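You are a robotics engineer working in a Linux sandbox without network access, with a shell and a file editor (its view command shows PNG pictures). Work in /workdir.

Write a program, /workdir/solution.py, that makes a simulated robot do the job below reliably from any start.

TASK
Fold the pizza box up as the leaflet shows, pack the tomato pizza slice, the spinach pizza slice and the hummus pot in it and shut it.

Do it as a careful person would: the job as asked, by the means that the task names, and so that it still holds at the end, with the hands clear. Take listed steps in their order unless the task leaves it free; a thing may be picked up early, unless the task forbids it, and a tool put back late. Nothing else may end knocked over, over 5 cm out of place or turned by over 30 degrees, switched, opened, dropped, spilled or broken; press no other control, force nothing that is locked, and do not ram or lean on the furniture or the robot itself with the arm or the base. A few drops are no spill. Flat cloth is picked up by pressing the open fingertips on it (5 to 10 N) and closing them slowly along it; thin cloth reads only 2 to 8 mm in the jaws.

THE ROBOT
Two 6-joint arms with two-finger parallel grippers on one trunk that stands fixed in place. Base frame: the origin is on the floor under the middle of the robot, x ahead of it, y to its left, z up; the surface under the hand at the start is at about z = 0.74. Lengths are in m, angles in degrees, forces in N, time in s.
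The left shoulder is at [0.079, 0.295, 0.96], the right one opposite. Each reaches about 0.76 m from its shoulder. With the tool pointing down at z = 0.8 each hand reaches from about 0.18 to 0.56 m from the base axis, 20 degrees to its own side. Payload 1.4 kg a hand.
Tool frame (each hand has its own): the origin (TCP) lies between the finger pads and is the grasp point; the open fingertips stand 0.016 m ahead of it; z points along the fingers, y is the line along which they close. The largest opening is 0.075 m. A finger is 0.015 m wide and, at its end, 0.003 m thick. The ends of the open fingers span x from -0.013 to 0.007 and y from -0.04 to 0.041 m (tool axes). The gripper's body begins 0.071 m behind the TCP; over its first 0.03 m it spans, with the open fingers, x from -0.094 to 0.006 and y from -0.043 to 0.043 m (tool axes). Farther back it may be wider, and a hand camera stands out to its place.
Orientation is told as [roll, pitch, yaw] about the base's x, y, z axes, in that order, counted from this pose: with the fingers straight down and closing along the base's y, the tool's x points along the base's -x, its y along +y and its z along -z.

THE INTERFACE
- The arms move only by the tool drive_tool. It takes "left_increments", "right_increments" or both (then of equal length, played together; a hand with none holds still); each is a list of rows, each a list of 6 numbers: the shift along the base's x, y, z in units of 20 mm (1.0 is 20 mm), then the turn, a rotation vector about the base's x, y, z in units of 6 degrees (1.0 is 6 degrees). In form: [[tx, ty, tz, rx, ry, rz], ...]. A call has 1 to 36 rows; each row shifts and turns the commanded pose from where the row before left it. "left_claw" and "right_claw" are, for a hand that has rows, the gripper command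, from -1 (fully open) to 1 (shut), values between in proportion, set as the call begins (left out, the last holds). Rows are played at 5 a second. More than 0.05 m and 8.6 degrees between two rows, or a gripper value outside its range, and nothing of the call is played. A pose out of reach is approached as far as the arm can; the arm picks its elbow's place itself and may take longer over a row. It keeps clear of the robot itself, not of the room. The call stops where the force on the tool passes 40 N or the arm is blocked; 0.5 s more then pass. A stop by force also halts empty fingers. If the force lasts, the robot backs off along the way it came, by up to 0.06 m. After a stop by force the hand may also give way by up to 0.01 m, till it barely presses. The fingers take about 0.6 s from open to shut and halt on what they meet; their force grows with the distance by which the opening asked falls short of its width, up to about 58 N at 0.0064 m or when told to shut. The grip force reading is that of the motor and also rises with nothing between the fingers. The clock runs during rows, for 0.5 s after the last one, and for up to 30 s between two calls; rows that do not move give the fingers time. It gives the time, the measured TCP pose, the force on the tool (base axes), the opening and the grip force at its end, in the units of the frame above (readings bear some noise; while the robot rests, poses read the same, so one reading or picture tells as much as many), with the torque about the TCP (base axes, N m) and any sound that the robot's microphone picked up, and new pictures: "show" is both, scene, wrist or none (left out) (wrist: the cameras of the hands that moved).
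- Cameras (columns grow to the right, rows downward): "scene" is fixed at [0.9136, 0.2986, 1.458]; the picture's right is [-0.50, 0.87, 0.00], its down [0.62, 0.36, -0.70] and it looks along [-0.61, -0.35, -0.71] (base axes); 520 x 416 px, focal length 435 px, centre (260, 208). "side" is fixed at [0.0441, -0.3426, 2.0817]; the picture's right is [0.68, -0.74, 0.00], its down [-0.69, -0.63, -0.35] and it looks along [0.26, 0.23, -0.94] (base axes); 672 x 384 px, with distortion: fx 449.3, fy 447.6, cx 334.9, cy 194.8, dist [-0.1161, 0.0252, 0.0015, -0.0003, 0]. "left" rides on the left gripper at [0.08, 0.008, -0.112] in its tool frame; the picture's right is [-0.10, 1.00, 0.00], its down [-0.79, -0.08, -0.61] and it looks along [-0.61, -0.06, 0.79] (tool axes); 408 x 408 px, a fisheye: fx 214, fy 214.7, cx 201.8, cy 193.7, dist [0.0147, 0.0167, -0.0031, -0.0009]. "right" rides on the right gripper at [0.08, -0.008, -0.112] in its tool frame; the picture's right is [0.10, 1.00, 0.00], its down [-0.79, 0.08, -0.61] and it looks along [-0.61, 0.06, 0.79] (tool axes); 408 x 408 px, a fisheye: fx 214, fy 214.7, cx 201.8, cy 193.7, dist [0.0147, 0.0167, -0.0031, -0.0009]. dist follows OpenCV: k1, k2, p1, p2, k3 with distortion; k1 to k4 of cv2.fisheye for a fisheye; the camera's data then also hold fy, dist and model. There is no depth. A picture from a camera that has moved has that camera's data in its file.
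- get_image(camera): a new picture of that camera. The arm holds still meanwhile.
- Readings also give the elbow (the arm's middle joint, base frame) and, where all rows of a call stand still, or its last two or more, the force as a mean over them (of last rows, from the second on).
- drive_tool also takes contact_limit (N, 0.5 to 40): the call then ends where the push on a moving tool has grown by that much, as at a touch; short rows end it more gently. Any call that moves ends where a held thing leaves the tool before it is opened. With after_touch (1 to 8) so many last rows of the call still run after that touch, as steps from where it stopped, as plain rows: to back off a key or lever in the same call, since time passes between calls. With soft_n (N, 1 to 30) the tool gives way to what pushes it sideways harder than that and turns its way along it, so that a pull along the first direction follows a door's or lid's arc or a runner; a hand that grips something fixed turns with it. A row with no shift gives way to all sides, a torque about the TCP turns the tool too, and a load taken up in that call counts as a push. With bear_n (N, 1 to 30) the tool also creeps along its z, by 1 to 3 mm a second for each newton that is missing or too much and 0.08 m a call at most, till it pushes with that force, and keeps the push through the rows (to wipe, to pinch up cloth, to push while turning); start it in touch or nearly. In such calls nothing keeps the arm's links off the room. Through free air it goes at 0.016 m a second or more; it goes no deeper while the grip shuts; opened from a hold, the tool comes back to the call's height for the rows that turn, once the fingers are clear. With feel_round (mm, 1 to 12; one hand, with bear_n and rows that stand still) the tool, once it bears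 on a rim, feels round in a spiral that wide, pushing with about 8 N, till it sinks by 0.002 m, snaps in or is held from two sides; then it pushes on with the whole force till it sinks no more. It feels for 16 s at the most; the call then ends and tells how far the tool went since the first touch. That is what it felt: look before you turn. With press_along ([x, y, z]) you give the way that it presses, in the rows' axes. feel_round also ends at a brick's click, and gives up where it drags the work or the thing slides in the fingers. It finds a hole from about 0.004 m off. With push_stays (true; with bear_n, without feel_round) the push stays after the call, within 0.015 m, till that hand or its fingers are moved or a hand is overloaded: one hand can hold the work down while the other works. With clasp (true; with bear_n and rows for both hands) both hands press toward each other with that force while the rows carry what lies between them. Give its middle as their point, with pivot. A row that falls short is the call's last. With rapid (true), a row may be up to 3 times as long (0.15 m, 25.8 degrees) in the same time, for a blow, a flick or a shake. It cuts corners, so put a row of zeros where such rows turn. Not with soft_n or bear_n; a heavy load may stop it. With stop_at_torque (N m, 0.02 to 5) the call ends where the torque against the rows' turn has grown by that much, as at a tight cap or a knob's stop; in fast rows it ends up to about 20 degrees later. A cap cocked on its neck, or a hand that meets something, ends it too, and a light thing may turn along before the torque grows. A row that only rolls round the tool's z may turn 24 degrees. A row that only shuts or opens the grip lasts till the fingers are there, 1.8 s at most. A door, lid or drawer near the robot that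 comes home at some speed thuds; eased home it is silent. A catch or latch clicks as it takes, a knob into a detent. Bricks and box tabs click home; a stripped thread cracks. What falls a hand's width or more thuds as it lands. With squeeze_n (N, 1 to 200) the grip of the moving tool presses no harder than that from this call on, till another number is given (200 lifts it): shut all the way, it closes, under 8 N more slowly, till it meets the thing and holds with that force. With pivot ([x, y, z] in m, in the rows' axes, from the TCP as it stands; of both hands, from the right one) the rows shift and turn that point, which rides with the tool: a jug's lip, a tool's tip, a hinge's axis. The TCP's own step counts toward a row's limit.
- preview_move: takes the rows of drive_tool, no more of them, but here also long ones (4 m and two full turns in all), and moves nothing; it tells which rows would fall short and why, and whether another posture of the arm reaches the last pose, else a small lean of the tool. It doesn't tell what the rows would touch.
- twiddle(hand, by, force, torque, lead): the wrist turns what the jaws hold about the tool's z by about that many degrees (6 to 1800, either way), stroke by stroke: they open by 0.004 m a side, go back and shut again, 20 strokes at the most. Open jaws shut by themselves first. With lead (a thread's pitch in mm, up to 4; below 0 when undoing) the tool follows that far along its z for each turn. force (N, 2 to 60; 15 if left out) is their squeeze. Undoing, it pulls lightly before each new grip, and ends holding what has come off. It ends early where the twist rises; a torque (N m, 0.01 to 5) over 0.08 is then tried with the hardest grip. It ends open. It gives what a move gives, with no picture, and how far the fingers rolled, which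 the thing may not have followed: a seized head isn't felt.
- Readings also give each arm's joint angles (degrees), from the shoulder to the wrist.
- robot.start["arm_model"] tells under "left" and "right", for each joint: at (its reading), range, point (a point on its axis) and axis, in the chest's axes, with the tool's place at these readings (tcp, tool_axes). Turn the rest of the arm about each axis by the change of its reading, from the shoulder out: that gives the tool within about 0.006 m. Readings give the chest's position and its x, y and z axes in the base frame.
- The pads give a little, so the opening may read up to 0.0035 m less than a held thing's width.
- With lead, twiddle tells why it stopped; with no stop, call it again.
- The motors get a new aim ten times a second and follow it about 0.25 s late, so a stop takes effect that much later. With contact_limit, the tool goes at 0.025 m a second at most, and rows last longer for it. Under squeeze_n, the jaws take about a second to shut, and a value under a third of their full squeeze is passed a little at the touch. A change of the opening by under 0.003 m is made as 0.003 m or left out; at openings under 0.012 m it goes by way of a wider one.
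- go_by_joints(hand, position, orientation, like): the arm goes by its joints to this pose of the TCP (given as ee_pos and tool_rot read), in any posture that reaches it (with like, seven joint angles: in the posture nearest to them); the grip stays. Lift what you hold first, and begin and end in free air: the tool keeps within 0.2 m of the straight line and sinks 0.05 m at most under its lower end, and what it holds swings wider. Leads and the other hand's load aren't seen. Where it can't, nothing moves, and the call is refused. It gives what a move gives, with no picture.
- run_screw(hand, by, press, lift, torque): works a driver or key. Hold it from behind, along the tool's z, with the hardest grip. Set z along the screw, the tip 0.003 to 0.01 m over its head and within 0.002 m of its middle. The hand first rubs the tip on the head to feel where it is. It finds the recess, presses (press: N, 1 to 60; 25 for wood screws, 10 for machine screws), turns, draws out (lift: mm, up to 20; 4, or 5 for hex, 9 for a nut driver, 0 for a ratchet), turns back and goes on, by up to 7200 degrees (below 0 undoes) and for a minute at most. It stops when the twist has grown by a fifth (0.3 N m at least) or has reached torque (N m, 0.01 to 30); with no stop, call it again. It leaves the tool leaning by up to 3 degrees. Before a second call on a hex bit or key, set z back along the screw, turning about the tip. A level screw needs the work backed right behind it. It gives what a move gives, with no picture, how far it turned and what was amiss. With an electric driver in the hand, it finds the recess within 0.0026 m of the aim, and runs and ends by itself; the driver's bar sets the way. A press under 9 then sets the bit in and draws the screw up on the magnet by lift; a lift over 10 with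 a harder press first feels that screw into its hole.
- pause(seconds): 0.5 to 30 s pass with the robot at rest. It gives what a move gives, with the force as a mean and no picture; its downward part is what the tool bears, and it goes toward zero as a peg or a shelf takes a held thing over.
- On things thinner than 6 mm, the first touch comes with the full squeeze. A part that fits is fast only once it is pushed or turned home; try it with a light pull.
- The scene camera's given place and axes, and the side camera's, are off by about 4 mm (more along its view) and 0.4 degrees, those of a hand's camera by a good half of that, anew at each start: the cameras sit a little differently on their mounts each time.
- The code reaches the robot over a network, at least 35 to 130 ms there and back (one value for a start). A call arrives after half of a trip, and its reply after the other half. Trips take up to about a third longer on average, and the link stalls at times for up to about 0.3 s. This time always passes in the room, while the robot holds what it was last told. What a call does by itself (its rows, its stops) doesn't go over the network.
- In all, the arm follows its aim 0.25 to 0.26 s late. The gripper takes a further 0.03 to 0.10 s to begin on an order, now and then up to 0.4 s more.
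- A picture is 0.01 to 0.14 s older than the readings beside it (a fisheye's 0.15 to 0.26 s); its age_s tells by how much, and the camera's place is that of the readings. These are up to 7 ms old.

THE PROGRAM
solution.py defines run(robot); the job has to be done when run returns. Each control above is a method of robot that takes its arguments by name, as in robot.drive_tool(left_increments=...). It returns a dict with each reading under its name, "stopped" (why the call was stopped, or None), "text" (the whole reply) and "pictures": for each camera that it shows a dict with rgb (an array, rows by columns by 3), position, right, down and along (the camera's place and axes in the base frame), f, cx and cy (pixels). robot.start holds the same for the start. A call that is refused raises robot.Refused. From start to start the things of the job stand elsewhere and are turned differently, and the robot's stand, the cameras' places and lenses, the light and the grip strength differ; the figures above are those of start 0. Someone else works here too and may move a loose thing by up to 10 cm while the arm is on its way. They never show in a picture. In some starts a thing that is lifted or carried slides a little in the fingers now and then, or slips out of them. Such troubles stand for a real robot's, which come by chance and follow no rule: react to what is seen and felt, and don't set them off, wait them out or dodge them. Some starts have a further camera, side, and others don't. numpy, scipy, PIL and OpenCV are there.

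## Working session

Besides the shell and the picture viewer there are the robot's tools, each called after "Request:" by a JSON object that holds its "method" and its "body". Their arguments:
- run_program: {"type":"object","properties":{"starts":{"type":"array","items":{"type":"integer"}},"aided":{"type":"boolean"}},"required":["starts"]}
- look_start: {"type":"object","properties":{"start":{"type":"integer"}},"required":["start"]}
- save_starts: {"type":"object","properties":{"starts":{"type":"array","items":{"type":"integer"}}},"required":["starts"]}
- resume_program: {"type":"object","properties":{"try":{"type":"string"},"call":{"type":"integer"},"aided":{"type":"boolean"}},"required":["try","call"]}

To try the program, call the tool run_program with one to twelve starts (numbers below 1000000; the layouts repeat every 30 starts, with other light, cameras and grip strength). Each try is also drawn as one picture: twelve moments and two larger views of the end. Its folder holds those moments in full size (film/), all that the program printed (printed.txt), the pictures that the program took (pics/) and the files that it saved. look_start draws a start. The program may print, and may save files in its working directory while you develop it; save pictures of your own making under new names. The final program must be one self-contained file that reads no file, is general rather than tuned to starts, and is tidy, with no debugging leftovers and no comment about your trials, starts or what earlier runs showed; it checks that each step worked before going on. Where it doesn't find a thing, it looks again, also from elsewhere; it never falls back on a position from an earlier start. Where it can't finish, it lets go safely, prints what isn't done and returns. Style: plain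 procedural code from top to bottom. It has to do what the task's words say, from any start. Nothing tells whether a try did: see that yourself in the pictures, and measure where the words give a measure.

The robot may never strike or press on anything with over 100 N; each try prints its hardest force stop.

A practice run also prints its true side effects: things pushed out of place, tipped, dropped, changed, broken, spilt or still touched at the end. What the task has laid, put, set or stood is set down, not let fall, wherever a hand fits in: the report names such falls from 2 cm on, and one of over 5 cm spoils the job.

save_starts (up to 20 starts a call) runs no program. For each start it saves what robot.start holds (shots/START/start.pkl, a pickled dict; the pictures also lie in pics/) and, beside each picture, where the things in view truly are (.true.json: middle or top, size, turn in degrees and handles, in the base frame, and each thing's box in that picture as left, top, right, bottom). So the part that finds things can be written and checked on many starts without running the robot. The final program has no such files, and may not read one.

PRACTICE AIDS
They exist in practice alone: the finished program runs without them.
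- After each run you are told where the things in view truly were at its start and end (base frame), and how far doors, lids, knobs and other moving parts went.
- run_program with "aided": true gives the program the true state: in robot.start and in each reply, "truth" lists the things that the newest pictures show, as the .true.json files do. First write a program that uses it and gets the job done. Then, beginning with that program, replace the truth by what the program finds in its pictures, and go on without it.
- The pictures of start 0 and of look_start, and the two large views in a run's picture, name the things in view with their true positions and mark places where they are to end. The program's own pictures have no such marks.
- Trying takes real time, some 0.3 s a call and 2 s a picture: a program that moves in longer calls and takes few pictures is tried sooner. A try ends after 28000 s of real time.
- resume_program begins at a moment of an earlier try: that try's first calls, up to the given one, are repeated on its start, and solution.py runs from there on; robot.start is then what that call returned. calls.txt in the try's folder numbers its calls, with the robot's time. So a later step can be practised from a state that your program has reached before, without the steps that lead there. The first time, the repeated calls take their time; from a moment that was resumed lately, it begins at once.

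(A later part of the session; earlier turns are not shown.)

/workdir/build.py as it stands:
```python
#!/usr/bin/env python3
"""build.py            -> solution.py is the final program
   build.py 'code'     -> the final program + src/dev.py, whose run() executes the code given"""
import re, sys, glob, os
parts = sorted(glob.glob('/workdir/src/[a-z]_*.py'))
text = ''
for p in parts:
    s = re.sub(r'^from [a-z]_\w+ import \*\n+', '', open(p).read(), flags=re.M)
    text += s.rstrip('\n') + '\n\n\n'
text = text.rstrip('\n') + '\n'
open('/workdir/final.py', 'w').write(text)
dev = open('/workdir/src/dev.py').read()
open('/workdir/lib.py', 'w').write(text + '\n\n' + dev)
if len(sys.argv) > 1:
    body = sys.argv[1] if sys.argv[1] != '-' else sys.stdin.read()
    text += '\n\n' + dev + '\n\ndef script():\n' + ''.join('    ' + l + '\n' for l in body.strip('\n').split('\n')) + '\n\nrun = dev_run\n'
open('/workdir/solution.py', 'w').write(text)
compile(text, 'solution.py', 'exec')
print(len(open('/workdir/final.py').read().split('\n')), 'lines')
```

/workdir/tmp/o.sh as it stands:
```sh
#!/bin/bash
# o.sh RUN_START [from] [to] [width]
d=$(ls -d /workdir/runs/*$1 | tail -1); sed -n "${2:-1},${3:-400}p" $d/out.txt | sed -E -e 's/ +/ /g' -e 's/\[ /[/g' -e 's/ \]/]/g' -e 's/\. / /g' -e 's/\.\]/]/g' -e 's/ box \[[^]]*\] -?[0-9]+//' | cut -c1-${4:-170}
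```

```bash
cd /workdir; ./build.py - < tmp/all.txt; wc -l final.py solution.py; cat tmp/all.txt; ls runs | tail -5
```

```text
2399 lines
  2398 final.py
  2664 solution.py
  5062 total
try:
    survey()
    until_done(raise_near_side, SIDES[:1], "near side")
    until_done(raise_far_side, SIDES[1:], "far side")
    until_done(fold_ears, EARS, "ears")
    until_done(fold_front, ("front", "top", "inner"), "front")
    until_done(raise_lid_parts, (*WINGS, "flap"), "lid parts")
    until_done(stand_back, ("back", "lid", "flap"), "back")
    until_done(pack_next, (), "pack", 12)
    print(food_truth())
    until_done(shut_lid, ("back", "lid", "flap"), "lid")
    print("ALL DONE", food_truth())
except NotDone as e:
    print("NOT DONE", e)
clear_hands()
116_start42
116_start43
116_start44
116_start45
116_start47
```

```bash
cd /workdir; cat src/i_main.py; cat tmp/s.sh tmp/q.sh
```

```text
from h_shut import *


# ---------------------------------------------------------------- the job

def clear_hands():
    """Let go of the box, and take both hands up and away; one that is hindered waits for the other."""
    def ease(hand):
        stay(hand, 4, jaws=opening(hand) + 12 if opening(hand) > 1 else None, squeeze_n=200)

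    def withdraw(hand):
        if where(hand)[2] < 150:
            move(hand, true_pose(hand) @ pose([0, 0, -0.04]))
        park(hand)

    hands = sorted(HANDS, key=lambda hand: -world[hand]["push"][2])
    for action in (ease, withdraw):
        waiting = hands * 3
        while waiting:
            hand = waiting.pop(0)
            try:
                action(hand)
                waiting = [other for other in waiting if other != hand]
            except (Halted, world["robot"].Refused):
                pass


def look_all_round():
    """See how the box stands, from one place after another."""
    for x, y in ((0.3, 0.12), (0.36, 0.04), (0.26, 0.2)):
        move("left", over_table(x, y, 0.98, 15), jaws=WIDEST, step=0.03)
        try:
            look("left", "right", *world["cameras"], shift=0.15)
            return
        except Halted:
            pass
    raise NotDone("the box was lost from sight")


def until_done(step, creases, failure, tries=4):
    """A step works on these creases. It does what is still missing of it, and tells whether it is then seen to be done."""
    for _ in range(tries):
        try:
            if step():
                return
        except Halted:
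            clear_hands()
            for name in creases:
                expect(name, world["angles"][name], 50)
            look_all_round()
    raise NotDone(failure)


def run(robot):
    start_arms(robot)
    try:
        survey()
        until_done(raise_near_side, SIDES[:1], "the near side wall is not up")
        until_done(raise_far_side, SIDES[1:], "the far side wall is not up")
        until_done(fold_ears, EARS, "the ears are not folded in")
        until_done(fold_front, ("front", "top", "inner"), "the front wall is not rolled over and latched")
        until_done(raise_lid_parts, (*WINGS, "flap"), "the lid's wings and flap are not up")
        until_done(stand_back, ("back", "lid", "flap"), "the back wall is not up")
        until_done(pack_next, (), "not all of the food is packed", 12)
        until_done(shut_lid, ("back", "lid", "flap"), "the lid is not shut")
    except (NotDone, Halted, robot.Refused) as trouble:
        print("Not done:", trouble)
    clear_hands()
#!/bin/bash
# s.sh RUN : one line per start
for d in $(ls -d /workdir/runs/$1_start* | sort -t t -k4 -n); do
  echo "$(basename $d): $(grep -E '^> |^ *! |DONE|Error|STOPPED' $d/out.txt | grep -v '^ *> clear' | sed -E -e 's/^> (raise_|fold_|stand_)?//' -e 's/ pizza slice//' -e 's/ +/ /g' -e 's/STOPPED stopped in row [0-9]+/STOP/' | cut -c1-75 | uniq | tr '\n' ';') $(tail -1 $d/out.txt | cut -c5-)"
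done
#!/bin/bash
# q.sh RUN_START pattern [lines] [width]: quiet log from the first match on
/workdir/tmp/o.sh $1 1 2000 ${4:-170} | sed -n "/$2/,\$p" | grep -v "^ *look#.* err \[[^]]*\] -\?[0-9.]* *$" | grep -v " [lr] at \|^ *gap\|^saved\|^ *! .*same" | sed -E 's/; the command.*//; s/\(the reading.*//; s/stopped in row [0-9]+ //; s/ corr (\[[^]]*\] ?)+//' | uniq | head -${3:-60}
```

Request:
{"method": "run_program", "body": {"starts": [4,5,8,9,10,11,12,13,14,15,17,21], "aided": true}}

```text
start 4: the program ran to its end; ended at 1591 s after 860 calls; force stops 0; side effects: none; picture: runs/117_start4/film.png
truly, at the start (base frame, m): pizza box middle [0.491, -0.015, 0.741], turned -158.0 degrees; tomato pizza slice middle [0.382, 0.283, 0.748], turned -16.0 degrees; pizza box inside top [0.492, -0.017, 0.743], turned -158.0 degrees; spinach pizza slice middle [0.521, 0.248, 0.748], turned -113.0 degrees; hummus pot middle [0.633, 0.173, 0.75], turned 75.0 degrees; pizza box right front ear middle [0.344, 0.041, 0.741], turned to -0.0 degrees (shut 90.0, open 0.0); pizza box right side middle [0.384, -0.059, 0.741], turned to 0.0 degrees (shut 90.0, open 0.0); pizza box right back ear middle [0.423, -0.157, 0.741], turned to 0.0 degrees (shut 90.0, open 0.0); pizza box front wall middle [0.452, 0.083, 0.741], turned to -0.0 degrees (shut 90.0, open 0.0); pizza box wall top middle [0.441, 0.109, 0.741], turned to -0.0 degrees (shut 90.0, open 0.0); pan support middle [0.459, 0.344, 0.781], turned 90.0 degrees; pizza box inner wall middle [0.431, 0.135, 0.741], turned to 0.0 degrees (shut 90.0, open 0.0); pan support middle [0.503, 0.344, 0.781], turned 90.0 degrees; pizza box back wall middle [0.531, -0.114, 0.741], turned to -0.0 degrees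 (shut 90.0, open 0.0); small enamel disc middle [0.348, 0.44, 0.747], turned -90.0 degrees; pan support middle [0.547, 0.344, 0.781], turned 90.0 degrees
truly, at the end (base frame, m): pizza box inside top [0.364, -0.034, 0.743], turned -172.0 degrees; pan support middle [0.459, 0.344, 0.781], turned 90.0 degrees; pizza box back wall middle [0.375, -0.114, 0.766], turned to 87.6 degrees (shut 90.0, open 0.0); pizza box wall top middle [0.353, 0.045, 0.79], turned to 92.9 degrees (shut 90.0, open 0.0); pizza box front wall middle [0.353, 0.049, 0.766], turned to 89.4 degrees (shut 90.0, open 0.0); pan support middle [0.503, 0.344, 0.781], turned 90.0 degrees; small enamel disc middle [0.348, 0.44, 0.747], turned -90.0 degrees; pizza box inner wall middle [0.354, 0.042, 0.766], turned to 86.3 degrees (shut 90.0, open 0.0); pizza box right lid wing middle [0.278, -0.049, 0.768], turned to 90.6 degrees (shut 90.0, open 0.0); pizza box lid flap middle [0.354, 0.037, 0.764], turned to 84.8 degrees (shut 90.0, open 0.0); pizza box lid middle [0.365, -0.039, 0.787], turned to 94.8 degrees (shut 90.0, open 0.0); pizza box right side middle [0.273, -0.044, 0.766], turned to 89.6 degrees (shut 90.0, open 0.0); pan support middle [0.547, 0.344, 0.781], turned 90.0 degrees; drying block middle [0.525, 0.358, 0.752], turned -90.0 degrees; small flame crown middle [0.348, 0.512, 0.75], turned -90.0 degrees; pizza box left lid wing middle [0.451, -0.026, 0.768], turned to 89.5 degrees (shut 90.0, open 0.0)
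truly, parts that move: pizza box right front ear turns from 90 (shut) to 0 (open) degrees: -0 at the start, -51.5 to 161 on the way, 89.6 at the end; pizza box right side turns from 90 (shut) to 0 (open) degrees: 0 at the start, 0 to 152.9 on the way, 89.6 at the end; pizza box right back ear turns from 90 (shut) to 0 (open) degrees: 0 at the start, -51.4 to 160.5 on the way, 89.4 at the end; pizza box front wall turns from 90 (shut) to 0 (open) degrees: -0 at the start, -2.9 to 90.7 on the way, 89.4 at the end; pizza box wall top turns from 90 (shut) to 0 (open) degrees: -0 at the start, -4.2 to 97.8 on the way, 92.9 at the end; pizza box inner wall turns from 90 (shut) to 0 (open) degrees: 0 at the start, 0 to 109.6 on the way, 86.3 at the end; pizza box back wall turns from 90 (shut) to 0 (open) degrees: -0 at the start, -1.2 to 90.5 on the way, 87.6 at the end; pizza box right lid wing turns from 90 (shut) to 0 (open) degrees: 0 at the start, 0 to 160.9 on the way, 90.6 at the end

start 5: the program ran to its end; ended at 2531 s after 1384 calls; force stops 2, the hardest at 40 N; side effects: pz spinach broken; picture: runs/117_start5/film.png
truly, at the start (base frame, m): pizza box middle [0.397, -0.103, 0.741], turned -159.0 degrees; tomato pizza slice middle [0.259, 0.2, 0.748], turned 24.0 degrees; pizza box inside top [0.398, -0.104, 0.743], turned -159.0 degrees; spinach pizza slice middle [0.404, 0.176, 0.748], turned 72.0 degrees; hummus pot middle [0.589, 0.119, 0.75], turned 7.0 degrees; pan support middle [0.359, 0.294, 0.781], turned 90.0 degrees; pan support middle [0.403, 0.294, 0.781], turned 90.0 degrees; pizza box right front ear middle [0.251, -0.043, 0.741], turned to -0.0 degrees (shut 90.0, open 0.0); pan support middle [0.447, 0.294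, 0.781], turned 90.0 degrees; pizza box right side middle [0.288, -0.143, 0.741], turned to 0.0 degrees (shut 90.0, open 0.0); pizza box front wall middle [0.36, -0.003, 0.741], turned to -0.0 degrees (shut 90.0, open 0.0); pizza box wall top middle [0.35, 0.023, 0.741], turned to -0.0 degrees (shut 90.0, open 0.0); pizza box inner wall middle [0.341, 0.049, 0.741], turned to 0.0 degrees (shut 90.0, open 0.0); drying block middle [0.425, 0.308, 0.752], turned -90.0 degrees; pan support middle [0.491, 0.294, 0.781], turned 90.0 degrees; pizza box right back ear middle [0.326, -0.242, 0.741], turned to 0.0 degrees (shut 90.0, open 0.0)
truly, at the end (base frame, m): pizza box middle [0.476, 0.032, 0.741], turned 153.0 degrees; tomato pizza slice middle [0.435, -0.008, 0.751], turned 61.0 degrees; pizza box inside top [0.475, 0.031, 0.743], turned 153.0 degrees; spinach pizza slice middle [0.273, 0.202, 0.748], turned 0.0 degrees; hummus pot middle [0.346, 0.141, 0.75], turned 16.0 degrees; pizza box lid flap middle [0.361, -0.193, 0.874], turned to 43.5 degrees (shut 90.0, open 0.0); pan support middle [0.359, 0.294, 0.781], turned 90.0 degrees; pan support middle [0.403, 0.294, 0.781], turned 90.0 degrees; pan support middle [0.447, 0.294, 0.781], turned 90.0 degrees; pizza box lid middle [0.392, -0.133, 0.812], turned to -1.3 degrees (shut 90.0, open 0.0); pizza box right lid wing middle [0.316, -0.085, 0.83], turned to 85.3 degrees (shut 90.0, open 0.0); pizza box left lid wing middle [0.475, -0.167, 0.83], turned to 82.1 degrees (shut 90.0, open 0.0); drying block middle [0.425, 0.308, 0.752], turned -90.0 degrees; pan support middle [0.491, 0.294, 0.781], turned 90.0 degrees; small enamel disc middle [0.248, 0.39, 0.747], turned -90.0 degrees; pizza box right side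 middle [0.394, 0.074, 0.766], turned to 89.0 degrees (shut 90.0, open 0.0)
truly, parts that move: pizza box right front ear turns from 90 (shut) to 0 (open) degrees: -0 at the start, -48.7 to 160.8 on the way, 89.6 at the end; pizza box right side turns from 90 (shut) to 0 (open) degrees: 0 at the start, 0 to 152.2 on the way, 89 at the end; pizza box front wall turns from 90 (shut) to 0 (open) degrees: -0 at the start, -2 to 90.7 on the way, 89.4 at the end; pizza box wall top turns from 90 (shut) to 0 (open) degrees: -0 at the start, -4.2 to 98 on the way, 84.7 at the end; pizza box inner wall turns from 90 (shut) to 0 (open) degrees: 0 at the start, 0 to 108.9 on the way, 94.4 at the end; pizza box right back ear turns from 90 (shut) to 0 (open) degrees: 0 at the start, -48.7 to 160.3 on the way, 84.1 at the end; pizza box right lid wing turns from 90 (shut) to 0 (open) degrees: 0 at the start, 0 to 158.6 on the way, 85.3 at the end; pizza box back wall turns from 90 (shut) to 0 (open) degrees: -0 at the start, -1.2 to 90.5 on the way, 35 at the end

start 8: the program ran to its end; ended at 1591 s after 841 calls; force stops 2, the hardest at 40 N; side effects: none; picture: runs/117_start8/film.png
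truly, at the start (base frame, m): pizza box middle [0.424, -0.109, 0.741], turned -160.0 degrees; tomato pizza slice middle [0.349, 0.16, 0.748], turned -122.0 degrees; pizza box inside top [0.424, -0.111, 0.743], turned -160.0 degrees; spinach pizza slice middle [0.502, 0.089, 0.748], turned -116.0 degrees; hummus pot middle [0.645, 0.088, 0.75], turned -140.0 degrees; pizza box right front ear middle [0.277, -0.049, 0.741], turned to -0.0 degrees (shut 90.0, open 0.0); pan support middle [0.459, 0.194, 0.781], turned 90.0 degrees; pizza box right side middle [0.315, -0.15, 0.741], turned to 0.0 degrees (shut 90.0, open 0.0); pizza box inner wall middle [0.367, 0.042, 0.741], turned to 0.0 degrees (shut 90.0, open 0.0); small enamel disc middle [0.348, 0.29, 0.747], turned -90.0 degrees; pizza box wall top middle [0.377, 0.017, 0.741], turned to -0.0 degrees (shut 90.0, open 0.0); pan support middle [0.503, 0.194, 0.781], turned 90.0 degrees; pizza box front wall middle [0.386, -0.009, 0.741], turned to -0.0 degrees (shut 90.0, open 0.0); pizza box right back ear middle [0.352, -0.249, 0.741], turned to 0.0 degrees (shut 90.0, open 0.0); pan support middle [0.547, 0.194, 0.781], turned 90.0 degrees; small flame crown middle [0.348, 0.362, 0.75], turned -90.0 degrees
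truly, at the end (base frame, m): small enamel disc middle [0.348, 0.29, 0.747], turned -90.0 degrees; pan support middle [0.459, 0.194, 0.781], turned 90.0 degrees; small flame crown middle [0.348, 0.362, 0.75], turned -90.0 degrees; pizza box back wall middle [0.386, -0.119, 0.766], turned to 87.6 degrees (shut 90.0, open 0.0); pan support middle [0.503, 0.194, 0.781], turned 90.0 degrees; pizza box wall top middle [0.365, 0.041, 0.79], turned to 93.3 degrees (shut 90.0, open 0.0); enamel ring middle [0.458, 0.327, 0.747], turned -90.0 degrees; pizza box front wall middle [0.365, 0.044, 0.766], turned to 89.4 degrees (shut 90.0, open 0.0); pizza box right lid wing middle [0.29, -0.053, 0.768], turned to 92.7 degrees (shut 90.0, open 0.0); pizza box inner wall middle [0.366, 0.037, 0.766], turned to 85.8 degrees (shut 90.0, open 0.0); pizza box right side middle [0.284, -0.049, 0.766], turned to 89.6 degrees (shut 90.0, open 0.0); pizza box lid middle [0.376, -0.044, 0.787], turned to 94.8 degrees (shut 90.0, open 0.0); pizza box lid flap middle [0.366, 0.032, 0.764], turned to 84.8 degrees (shut 90.0, open 0.0); pan support middle [0.547, 0.194, 0.781], turned 90.0 degrees; drying block middle [0.525, 0.208, 0.752], turned -90.0 degrees; pan support middle [0.591, 0.194, 0.781], turned 90.0 degrees
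truly, parts that move: pizza box right front ear turns from 90 (shut) to 0 (open) degrees: -0 at the start, -46.8 to 159.8 on the way, 89.6 at the end; pizza box right side turns from 90 (shut) to 0 (open) degrees: 0 at the start, 0 to 151.6 on the way, 89.6 at the end; pizza box inner wall turns from 90 (shut) to 0 (open) degrees: 0 at the start, -0.1 to 109.8 on the way, 85.8 at the end; pizza box wall top turns from 90 (shut) to 0 (open) degrees: -0 at the start, -4.2 to 101.3 on the way, 93.3 at the end; pizza box front wall turns from 90 (shut) to 0 (open) degrees: -0 at the start, -3 to 91.3 on the way, 89.4 at the end; pizza box right back ear turns from 90 (shut) to 0 (open) degrees: 0 at the start, -46.7 to 160.9 on the way, 89.4 at the end; pizza box right lid wing turns from 90 (shut) to 0 (open) degrees: 0 at the start, 0 to 165.7 on the way, 92.7 at the end; pizza box back wall turns from 90 (shut) to 0 (open) degrees: -0 at the start, -1.2 to 90.5 on the way, 87.6 at the end

start 9: the program ran to its end; ended at 1712 s after 864 calls; force stops 0; side effects: none; picture: runs/117_start9/film.png
truly, at the start (base frame, m): pizza box middle [0.452, -0.178, 0.741], turned 169.0 degrees; tomato pizza slice middle [0.363, 0.098, 0.748], turned 111.0 degrees; pizza box inside top [0.451, -0.18, 0.743], turned 169.0 degrees; spinach pizza slice middle [0.496, 0.054, 0.748], turned -104.0 degrees; hummus pot middle [0.601, 0.039, 0.75], turned -9.0 degrees; pan support middle [0.459, 0.144, 0.781], turned 90.0 degrees; small enamel disc middle [0.348, 0.24, 0.747], turned -90.0 degrees; pan support middle [0.503, 0.144, 0.781], turned 90.0 degrees; pizza box right front ear middle [0.359, -0.05, 0.741], turned to -0.0 degrees (shut 90.0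, open 0.0); pizza box right back ear middle [0.317, -0.259, 0.741], turned to 0.0 degrees (shut 90.0, open 0.0); pizza box right side middle [0.338, -0.155, 0.741], turned to 0.0 degrees (shut 90.0, open 0.0); pizza box back wall middle [0.431, -0.283, 0.741], turned to -0.0 degrees (shut 90.0, open 0.0); pan support middle [0.547, 0.144, 0.781], turned 90.0 degrees; pizza box inner wall middle [0.484, -0.02, 0.741], turned to 0.0 degrees (shut 90.0, open 0.0); drying block middle [0.525, 0.158, 0.752], turned -90.0 degrees; pizza box right lid wing middle [0.306, -0.364, 0.741], turned to 0.0 degrees (shut 90.0, open 0.0)
truly, at the end (base frame, m): small enamel disc middle [0.348, 0.24, 0.747], turned -90.0 degrees; small flame crown middle [0.348, 0.312, 0.75], turned -90.0 degrees; pan support middle [0.459, 0.144, 0.781], turned 90.0 degrees; pizza box back wall middle [0.389, -0.137, 0.766], turned to 87.6 degrees (shut 90.0, open 0.0); enamel ring middle [0.458, 0.277, 0.747], turned -90.0 degrees; pan support middle [0.504, 0.144, 0.781], turned 92.0 degrees; pizza box right lid wing middle [0.29, -0.076, 0.768], turned to 90.3 degrees (shut 90.0, open 0.0); pizza box right side middle [0.284, -0.072, 0.766], turned to 89.7 degrees (shut 90.0, open 0.0); pizza box lid middle [0.375, -0.062, 0.787], turned to 94.9 degrees (shut 90.0, open 0.0); pizza box wall top middle [0.36, 0.022, 0.791], turned to 90.4 degrees (shut 90.0, open 0.0); pizza box front wall middle [0.359, 0.025, 0.766], turned to 89.4 degrees (shut 90.0, open 0.0); pizza box inner wall middle [0.36, 0.018, 0.766], turned to 88.8 degrees (shut 90.0, open 0.0); pizza box lid flap middle [0.361, 0.014, 0.764], turned to 84.8 degrees (shut 90.0, open 0.0); pan support middle [0.547, 0.144, 0.781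], turned 90.0 degrees; drying block middle [0.525, 0.158, 0.752], turned -90.0 degrees; pan support middle [0.591, 0.144, 0.781], turned 90.0 degrees
truly, parts that move: pizza box right front ear turns from 90 (shut) to 0 (open) degrees: -0 at the start, -25 to 160.2 on the way, 89.6 at the end; pizza box right back ear turns from 90 (shut) to 0 (open) degrees: 0 at the start, -24.9 to 160.5 on the way, 89.4 at the end; pizza box right side turns from 90 (shut) to 0 (open) degrees: 0 at the start, 0 to 145.3 on the way, 89.7 at the end; pizza box back wall turns from 90 (shut) to 0 (open) degrees: -0 at the start, -1.2 to 90.5 on the way, 87.6 at the end; pizza box inner wall turns from 90 (shut) to 0 (open) degrees: 0 at the start, 0 to 108.8 on the way, 88.8 at the end; pizza box right lid wing turns from 90 (shut) to 0 (open) degrees: 0 at the start, 0 to 160.3 on the way, 90.3 at the end; pizza box lid turns from 90 (shut) to 0 (open) degrees: 0 at the start, -0.4 to 94.9 on the way, 94.9 at the end; pizza box lid flap turns from 90 (shut) to 0 (open) degrees: 0 at the start, 0 to 106.7 on the way, 84.8 at the end

start 10: the program ran to its end; ended at 1744 s after 888 calls; force stops 0; side effects: none; picture: runs/117_start10/film.png
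truly, at the start (base frame, m): pizza box middle [0.498, -0.061, 0.741], turned -175.0 degrees; tomato pizza slice middle [0.418, 0.335, 0.748], turned -42.0 degrees; pizza box inside top [0.498, -0.063, 0.743], turned -175.0 degrees; spinach pizza slice middle [0.636, 0.198, 0.748], turned 4.0 degrees; hummus pot middle [0.441, 0.215, 0.75], turned -133.0 degrees; pizza box right side middle [0.382, -0.071, 0.741], turned to 0.0 degrees (shut 90.0, open 0.0); pizza box right front ear middle [0.374, 0.037, 0.741], turned to -0.0 degrees (shut 90.0, open 0.0); pizza box right back ear middle [0.391, -0.176, 0.741], turned to 0.0 degrees (shut 90.0, open 0.0); pan support middle [0.509, 0.344, 0.781], turned 90.0 degrees; small enamel disc middle [0.398, 0.44, 0.747], turned -90.0 degrees; pan support middle [0.553, 0.344, 0.781], turned 90.0 degrees; pizza box inner wall middle [0.485, 0.1, 0.741], turned to 0.0 degrees (shut 90.0, open 0.0); pizza box front wall middle [0.489, 0.045, 0.741], turned to -0.0 degrees (shut 90.0, open 0.0); pizza box wall top middle [0.487, 0.073, 0.741], turned to -0.0 degrees (shut 90.0, open 0.0); pizza box right lid wing middle [0.41, -0.279, 0.741], turned to 0.0 degrees (shut 90.0, open 0.0); pizza box back wall middle [0.507, -0.167, 0.741], turned to -0.0 degrees (shut 90.0, open 0.0)
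truly, at the end (base frame, m): pizza box middle [0.415, -0.044, 0.741], turned -176.0 degrees; pizza box back wall middle [0.421, -0.126, 0.766], turned to 87.4 degrees (shut 90.0, open 0.0); pizza box right lid wing middle [0.329, -0.054, 0.771], turned to 89.9 degrees (shut 90.0, open 0.0); pan support middle [0.512, 0.344, 0.781], turned 90.0 degrees; pizza box wall top middle [0.41, 0.035, 0.79], turned to 92.6 degrees (shut 90.0, open 0.0); pizza box right side middle [0.324, -0.05, 0.766], turned to 89.8 degrees (shut 90.0, open 0.0); pizza box lid middle [0.416, -0.051, 0.79], turned to 93.0 degrees (shut 90.0, open 0.0); small enamel disc middle [0.398, 0.44, 0.747], turned -90.0 degrees; pizza box front wall middle [0.409, 0.038, 0.766], turned to 89.4 degrees (shut 90.0, open 0.0); pizza box inner wall middle [0.41, 0.031, 0.766], turned to 86.6 degrees (shut 90.0, open 0.0); pizza box lid flap middle [0.41, 0.026, 0.769], turned to 86.6 degrees (shut 90.0, open 0.0); pan support middle [0.553, 0.344, 0.781], turned 90.0 degrees; small flame crown middle [0.398, 0.512, 0.75], turned -90.0 degrees; pan support middle [0.597, 0.344, 0.781], turned 90.0 degrees; drying block middle [0.575, 0.358, 0.752], turned -90.0 degrees; pizza box left side middle [0.507, -0.037, 0.766], turned to 89.6 degrees (shut 90.0, open 0.0)
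truly, parts that move: pizza box right side turns from 90 (shut) to 0 (open) degrees: 0 at the start, 0 to 147.3 on the way, 89.8 at the end; pizza box right front ear turns from 90 (shut) to 0 (open) degrees: -0 at the start, -30.1 to 160.2 on the way, 89.6 at the end; pizza box right back ear turns from 90 (shut) to 0 (open) degrees: 0 at the start, -30 to 161 on the way, 89.4 at the end; pizza box inner wall turns from 90 (shut) to 0 (open) degrees: 0 at the start, -0.1 to 110 on the way, 86.6 at the end; pizza box front wall turns from 90 (shut) to 0 (open) degrees: -0 at the start, -2.3 to 91.4 on the way, 89.4 at the end; pizza box wall top turns from 90 (shut) to 0 (open) degrees: -0 at the start, -4.2 to 97.6 on the way, 92.6 at the end; pizza box right lid wing turns from 90 (shut) to 0 (open) degrees: 0 at the start, 0 to 164.1 on the way, 89.9 at the end; pizza box back wall turns from 90 (shut) to 0 (open) degrees: -0 at the start, -1.2 to 90.5 on the way, 87.4 at the end

start 11: the program ran to its end; ended at 1636 s after 890 calls; force stops 0; side effects: pz spinach broken; picture: runs/117_start11/film.png
truly, at the start (base frame, m): pizza box middle [0.367, -0.184, 0.741], turned -171.0 degrees; tomato pizza slice middle [0.42, 0.155, 0.748], turned -94.0 degrees; pizza box inside top [0.367, -0.186, 0.743], turned -171.0 degrees; spinach pizza slice middle [0.541, 0.013, 0.748], turned 45.0 degrees; hummus pot middle [0.601, 0.128, 0.75], turned -99.0 degrees; small flame crown middle [0.298, 0.412, 0.75], turned -90.0 degrees; pizza box right side middle [0.252, -0.203, 0.741], turned to 0.0 degrees (shut 90.0, open 0.0); small enamel disc middle [0.298, 0.34, 0.747], turned -90.0 degrees; pizza box right front ear middle [0.235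, -0.096, 0.741], turned to -0.0 degrees (shut 90.0, open 0.0); pizza box front wall middle [0.35, -0.079, 0.741], turned to -0.0 degrees (shut 90.0, open 0.0); enamel ring middle [0.408, 0.377, 0.747], turned -90.0 degrees; pizza box wall top middle [0.345, -0.052, 0.741], turned to -0.0 degrees (shut 90.0, open 0.0); pizza box right back ear middle [0.269, -0.307, 0.741], turned to 0.0 degrees (shut 90.0, open 0.0); pizza box inner wall middle [0.341, -0.025, 0.741], turned to 0.0 degrees (shut 90.0, open 0.0); pizza box back wall middle [0.383, -0.289, 0.741], turned to -0.0 degrees (shut 90.0, open 0.0); pan support middle [0.409, 0.244, 0.781], turned 90.0 degrees
truly, at the end (base frame, m): pizza box middle [0.378, -0.044, 0.741], turned -176.0 degrees; tomato pizza slice middle [0.366, -0.085, 0.767], turned 91.0 degrees; pizza box inside top [0.378, -0.045, 0.743], turned -176.0 degrees; spinach pizza slice middle [0.364, 0.002, 0.749], turned 96.0 degrees; hummus pot middle [0.601, 0.128, 0.75], turned -99.0 degrees; pizza box lid flap middle [0.395, -0.294, 0.876], turned to 44.4 degrees (shut 90.0, open 0.0); pizza box right lid wing middle [0.304, -0.226, 0.83], turned to 91.7 degrees (shut 90.0, open 0.0); pan support middle [0.407, 0.244, 0.781], turned 89.0 degrees; pizza box lid middle [0.391, -0.228, 0.812], turned to 2.3 degrees (shut 90.0, open 0.0); small enamel disc middle [0.298, 0.34, 0.747], turned -90.0 degrees; pan support middle [0.453, 0.244, 0.781], turned 90.0 degrees; pizza box left lid wing middle [0.48, -0.214, 0.83], turned to 81.8 degrees (shut 90.0, open 0.0); small flame crown middle [0.298, 0.412, 0.75], turned -90.0 degrees; enamel ring middle [0.408, 0.377, 0.747], turned -90.0 degrees; pan support middle [0.497, 0.244, 0.781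], turned 90.0 degrees; pizza box right back ear middle [0.32, -0.129, 0.766], turned to 84.6 degrees (shut 90.0, open 0.0)
truly, parts that move: pizza box right side turns from 90 (shut) to 0 (open) degrees: 0 at the start, 0 to 150.2 on the way, 89.5 at the end; pizza box right front ear turns from 90 (shut) to 0 (open) degrees: -0 at the start, -41.3 to 160.3 on the way, 89.6 at the end; pizza box front wall turns from 90 (shut) to 0 (open) degrees: -0 at the start, -3.2 to 90.9 on the way, 89.4 at the end; pizza box wall top turns from 90 (shut) to 0 (open) degrees: -0 at the start, -4.1 to 98.1 on the way, 93 at the end; pizza box right back ear turns from 90 (shut) to 0 (open) degrees: 0 at the start, -41.2 to 160.7 on the way, 84.6 at the end; pizza box inner wall turns from 90 (shut) to 0 (open) degrees: 0 at the start, 0 to 109.9 on the way, 86.2 at the end; pizza box back wall turns from 90 (shut) to 0 (open) degrees: -0 at the start, -1.2 to 89 on the way, 33 at the end; pizza box right lid wing turns from 90 (shut) to 0 (open) degrees: 0 at the start, 0 to 162.6 on the way, 91.7 at the end

start 12: the program ran to its end; ended at 1915 s after 1034 calls; force stops 0; side effects: none; picture: runs/117_start12/film.png
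truly, at the start (base frame, m): pizza box middle [0.511, -0.16, 0.741], turned 159.0 degrees; tomato pizza slice middle [0.342, 0.173, 0.748], turned 49.0 degrees; pizza box inside top [0.511, -0.162, 0.743], turned 159.0 degrees; spinach pizza slice middle [0.495, 0.155, 0.748], turned -18.0 degrees; hummus pot middle [0.624, 0.238, 0.75], turned -23.0 degrees; small flame crown middle [0.298, 0.462, 0.75], turned -90.0 degrees; pizza box right side middle [0.403, -0.119, 0.741], turned to 0.0 degrees (shut 90.0, open 0.0); enamel ring middle [0.408, 0.427, 0.747], turned -90.0 degrees; pizza box right back ear middle [0.365, -0.218, 0.741], turned to 0.0 degrees (shut 90.0, open 0.0); burner body middle [0.463, 0.63, 0.788], turned -90.0 degrees; small enamel disc middle [0.298, 0.39, 0.747], turned -90.0 degrees; pizza box right front ear middle [0.441, -0.019, 0.741], turned to -0.0 degrees (shut 90.0, open 0.0); pan support middle [0.409, 0.294, 0.781], turned 90.0 degrees; pizza box right lid wing middle [0.337, -0.319, 0.741], turned to 0.0 degrees (shut 90.0, open 0.0); pan support middle [0.453, 0.294, 0.781], turned 90.0 degrees; pizza box back wall middle [0.473, -0.26, 0.741], turned to -0.0 degrees (shut 90.0, open 0.0)
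truly, at the end (base frame, m): pizza box middle [0.378, 0.017, 0.741], turned -167.0 degrees; tomato pizza slice middle [0.368, -0.021, 0.751], turned 99.0 degrees; pizza box inside top [0.379, 0.015, 0.743], turned -167.0 degrees; spinach pizza slice middle [0.345, 0.034, 0.751], turned -77.0 degrees; hummus pot middle [0.431, 0.038, 0.753], turned -27.0 degrees; pan support middle [0.409, 0.294, 0.781], turned 90.0 degrees; pizza box right lid wing middle [0.31, -0.079, 0.854], turned to 87.7 degrees (shut 90.0, open 0.0); pan support middle [0.453, 0.294, 0.781], turned 90.0 degrees; pizza box wall top middle [0.361, 0.093, 0.79], turned to 92.3 degrees (shut 90.0, open 0.0); pizza box lid flap middle [0.393, -0.045, 0.939], turned to 51.6 degrees (shut 90.0, open 0.0); pizza box lid middle [0.4, -0.078, 0.855], turned to 50.3 degrees (shut 90.0, open 0.0); pizza box front wall middle [0.36, 0.097, 0.766], turned to 89.4 degrees (shut 90.0, open 0.0); small enamel disc middle [0.298, 0.39, 0.747], turned -90.0 degrees; pizza box inner wall middle [0.362, 0.09, 0.766], turned to 86.9 degrees (shut 90.0, open 0.0); pan support middle [0.497, 0.294, 0.781], turned 90.0 degrees; drying block middle [0.475, 0.308, 0.752], turned -90.0 degrees
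truly, parts that move: pizza box right side turns from 90 (shut) to 0 (open) degrees: 0 at the start, 0 to 151 on the way, 89.5 at the end; pizza box right back ear turns from 90 (shut) to 0 (open) degrees: 0 at the start, -44.5 to 160.6 on the way, 86.7 at the end; pizza box right front ear turns from 90 (shut) to 0 (open) degrees: -0 at the start, -44.6 to 160.6 on the way, 89.6 at the end; pizza box right lid wing turns from 90 (shut) to 0 (open) degrees: 0 at the start, 0 to 160.1 on the way, 87.7 at the end; pizza box back wall turns from 90 (shut) to 0 (open) degrees: -0 at the start, -1.1 to 90.5 on the way, 71.2 at the end; pizza box lid turns from 90 (shut) to 0 (open) degrees: 0 at the start, -0.8 to 85.5 on the way, 50.3 at the end; pizza box lid flap turns from 90 (shut) to 0 (open) degrees: 0 at the start, 0 to 111.5 on the way, 51.6 at the end; pizza box left lid wing turns from 90 (shut) to 0 (open) degrees: 0 at the start, 0 to 157.9 on the way, 86.4 at the end

start 13: the program ran to its end; ended at 3215 s after 1645 calls; force stops 0; side effects: none; picture: runs/117_start13/film.png
truly, at the start (base frame, m): pizza box middle [0.488, -0.26, 0.741], turned -171.0 degrees; tomato pizza slice middle [0.54, 0.026, 0.748], turned 126.0 degrees; pizza box inside top [0.488, -0.262, 0.743], turned -171.0 degrees; spinach pizza slice middle [0.686, -0.092, 0.748], turned -175.0 degrees; hummus pot middle [0.653, 0.013, 0.75], turned 77.0 degrees; pizza box right side middle [0.373, -0.278, 0.741], turned to 0.0 degrees (shut 90.0, open 0.0); pizza box right front ear middle [0.356, -0.172, 0.741], turned to -0.0 degrees (shut 90.0, open 0.0); pizza box right back ear middle [0.39, -0.383, 0.741], turned to 0.0 degrees (shut 90.0, open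 0.0); pizza box front wall middle [0.471, -0.155, 0.741], turned to -0.0 degrees (shut 90.0, open 0.0); pizza box wall top middle [0.466, -0.127, 0.741], turned to -0.0 degrees (shut 90.0, open 0.0); pizza box inner wall middle [0.462, -0.1, 0.741], turned to 0.0 degrees (shut 90.0, open 0.0); pizza box back wall middle [0.504, -0.365, 0.741], turned to -0.0 degrees (shut 90.0, open 0.0); pan support middle [0.509, 0.194, 0.781], turned 90.0 degrees; pizza box right lid wing middle [0.416, -0.484, 0.741], turned to 0.0 degrees (shut 90.0, open 0.0); small enamel disc middle [0.398, 0.29, 0.747], turned -90.0 degrees; pizza box left side middle [0.602, -0.242, 0.741], turned to 0.0 degrees (shut 90.0, open 0.0)
truly, at the end (base frame, m): pizza box middle [0.426, 0.107, 0.741], turned 167.0 degrees; tomato pizza slice middle [0.393, 0.078, 0.751], turned 73.0 degrees; pizza box inside top [0.426, 0.105, 0.743], turned 167.0 degrees; spinach pizza slice middle [0.405, 0.138, 0.75], turned -102.0 degrees; hummus pot middle [0.484, 0.11, 0.753], turned 139.0 degrees; pizza box right lid wing middle [0.323, 0.051, 0.854], turned to 85.5 degrees (shut 90.0, open 0.0); pizza box lid flap middle [0.413, 0.047, 0.938], turned to 52.9 degrees (shut 90.0, open 0.0); pizza box wall top middle [0.444, 0.183, 0.791], turned to 89.3 degrees (shut 90.0, open 0.0); pizza box right side middle [0.337, 0.127, 0.766], turned to 89.1 degrees (shut 90.0, open 0.0); small enamel disc middle [0.398, 0.29, 0.747], turned -90.0 degrees; pizza box front wall middle [0.444, 0.187, 0.766], turned to 89.4 degrees (shut 90.0, open 0.0); pizza box inner wall middle [0.443, 0.18, 0.766], turned to 89.9 degrees (shut 90.0, open 0.0); small flame crown middle [0.398, 0.362, 0.75], turned -90.0 degrees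; pan support middle [0.509, 0.195, 0.782], turned 90.0 degrees; pizza box lid middle [0.405, 0.013, 0.855], turned to 50.6 degrees (shut 90.0, open 0.0); pizza box right back ear middle [0.346, 0.043, 0.766], turned to 86.5 degrees (shut 90.0, open 0.0)
truly, parts that move: pizza box right side turns from 90 (shut) to 0 (open) degrees: 0 at the start, 0 to 146.8 on the way, 89.1 at the end; pizza box right front ear turns from 90 (shut) to 0 (open) degrees: -0 at the start, -28 to 160.6 on the way, 89.6 at the end; pizza box right back ear turns from 90 (shut) to 0 (open) degrees: 0 at the start, -27.9 to 161 on the way, 86.5 at the end; pizza box front wall turns from 90 (shut) to 0 (open) degrees: -0 at the start, -2.8 to 92.1 on the way, 89.4 at the end; pizza box wall top turns from 90 (shut) to 0 (open) degrees: -0 at the start, -4.4 to 96.8 on the way, 89.3 at the end; pizza box inner wall turns from 90 (shut) to 0 (open) degrees: 0 at the start, 0 to 109.2 on the way, 89.9 at the end; pizza box back wall turns from 90 (shut) to 0 (open) degrees: -0 at the start, -1.2 to 90.6 on the way, 51.5 at the end; pizza box right lid wing turns from 90 (shut) to 0 (open) degrees: 0 at the start, 0 to 164.9 on the way, 85.5 at the end

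start 14: the program ran to its end; ended at 1692 s after 913 calls; force stops 0; side effects: none; picture: runs/117_start14/film.png
truly, at the start (base frame, m): pizza box middle [0.429, -0.143, 0.741], turned 141.0 degrees; tomato pizza slice middle [0.331, 0.203, 0.748], turned 167.0 degrees; pizza box inside top [0.428, -0.145, 0.743], turned 141.0 degrees; spinach pizza slice middle [0.458, 0.129, 0.748], turned -101.0 degrees; hummus pot middle [0.589, 0.051, 0.75], turned 6.0 degrees; pizza box right back ear middle [0.272, -0.153, 0.741], turned to 0.0 degrees (shut 90.0, open 0.0); pan support middle [0.409, 0.244, 0.781], turned 90.0 degrees; pizza box back wall middle [0.363, -0.226, 0.741], turned to -0.0 degrees (shut 90.0, open 0.0); pizza box right front ear middle [0.406, 0.013, 0.741], turned to -0.0 degrees (shut 90.0, open 0.0); pizza box right lid wing middle [0.215, -0.241, 0.741], turned to 0.0 degrees (shut 90.0, open 0.0); pizza box right side middle [0.338, -0.071, 0.741], turned to 0.0 degrees (shut 90.0, open 0.0); pan support middle [0.453, 0.244, 0.781], turned 90.0 degrees; pizza box lid middle [0.299, -0.305, 0.741], turned to 0.0 degrees (shut 90.0, open 0.0); pan support middle [0.497, 0.244, 0.781], turned 90.0 degrees; drying block middle [0.475, 0.258, 0.752], turned -90.0 degrees; pizza box left back ear middle [0.453, -0.298, 0.741], turned to 0.0 degrees (shut 90.0, open 0.0)
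truly, at the end (base frame, m): pan support middle [0.409, 0.244, 0.781], turned 90.0 degrees; pan support middle [0.453, 0.244, 0.781], turned 90.0 degrees; small enamel disc middle [0.298, 0.34, 0.747], turned -90.0 degrees; pan support middle [0.497, 0.244, 0.781], turned 90.0 degrees; small flame crown middle [0.298, 0.412, 0.75], turned -90.0 degrees; pizza box wall top middle [0.381, 0.052, 0.79], turned to 92.7 degrees (shut 90.0, open 0.0); enamel ring middle [0.408, 0.377, 0.747], turned -90.0 degrees; drying block middle [0.475, 0.258, 0.752], turned -90.0 degrees; pizza box back wall middle [0.4, -0.108, 0.766], turned to 87.6 degrees (shut 90.0, open 0.0); pizza box front wall middle [0.381, 0.055, 0.766], turned to 89.4 degrees (shut 90.0, open 0.0); pizza box inner wall middle [0.381, 0.048, 0.766], turned to 86.4 degrees (shut 90.0, open 0.0); pan support middle [0.541, 0.244, 0.781], turned 90.0 degrees; pizza box lid flap middle [0.382, 0.044, 0.764], turned to 84.9 degrees (shut 90.0, open 0.0); pizza box right lid wing middle [0.304, -0.041, 0.768], turned to 89.8 degrees (shut 90.0, open 0.0); pizza box right side middle [0.299, -0.037, 0.766], turned to 89.6 degrees (shut 90.0, open 0.0); pizza box lid middle [0.391, -0.033, 0.787], turned to 94.8 degrees (shut 90.0, open 0.0)
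truly, parts that move: pizza box right back ear turns from 90 (shut) to 0 (open) degrees: 0 at the start, -43.3 to 160.6 on the way, 89.4 at the end; pizza box back wall turns from 90 (shut) to 0 (open) degrees: -0 at the start, -0.8 to 90.5 on the way, 87.6 at the end; pizza box right front ear turns from 90 (shut) to 0 (open) degrees: -0 at the start, -43.3 to 158.9 on the way, 89.6 at the end; pizza box right lid wing turns from 90 (shut) to 0 (open) degrees: 0 at the start, 0 to 160.1 on the way, 89.8 at the end; pizza box right side turns from 90 (shut) to 0 (open) degrees: 0 at the start, 0 to 150.8 on the way, 89.6 at the end; pizza box lid turns from 90 (shut) to 0 (open) degrees: 0 at the start, -0.5 to 94.8 on the way, 94.8 at the end; pizza box left back ear turns from 90 (shut) to 0 (open) degrees: 0 at the start, -38 to 159.8 on the way, 89.4 at the end; pizza box lid flap turns from 90 (shut) to 0 (open) degrees: 0 at the start, 0 to 114 on the way, 84.9 at the end

start 15: the program ran to its end; ended at 1438 s after 758 calls; force stops 0; side effects: none; picture: runs/117_start15/film.png
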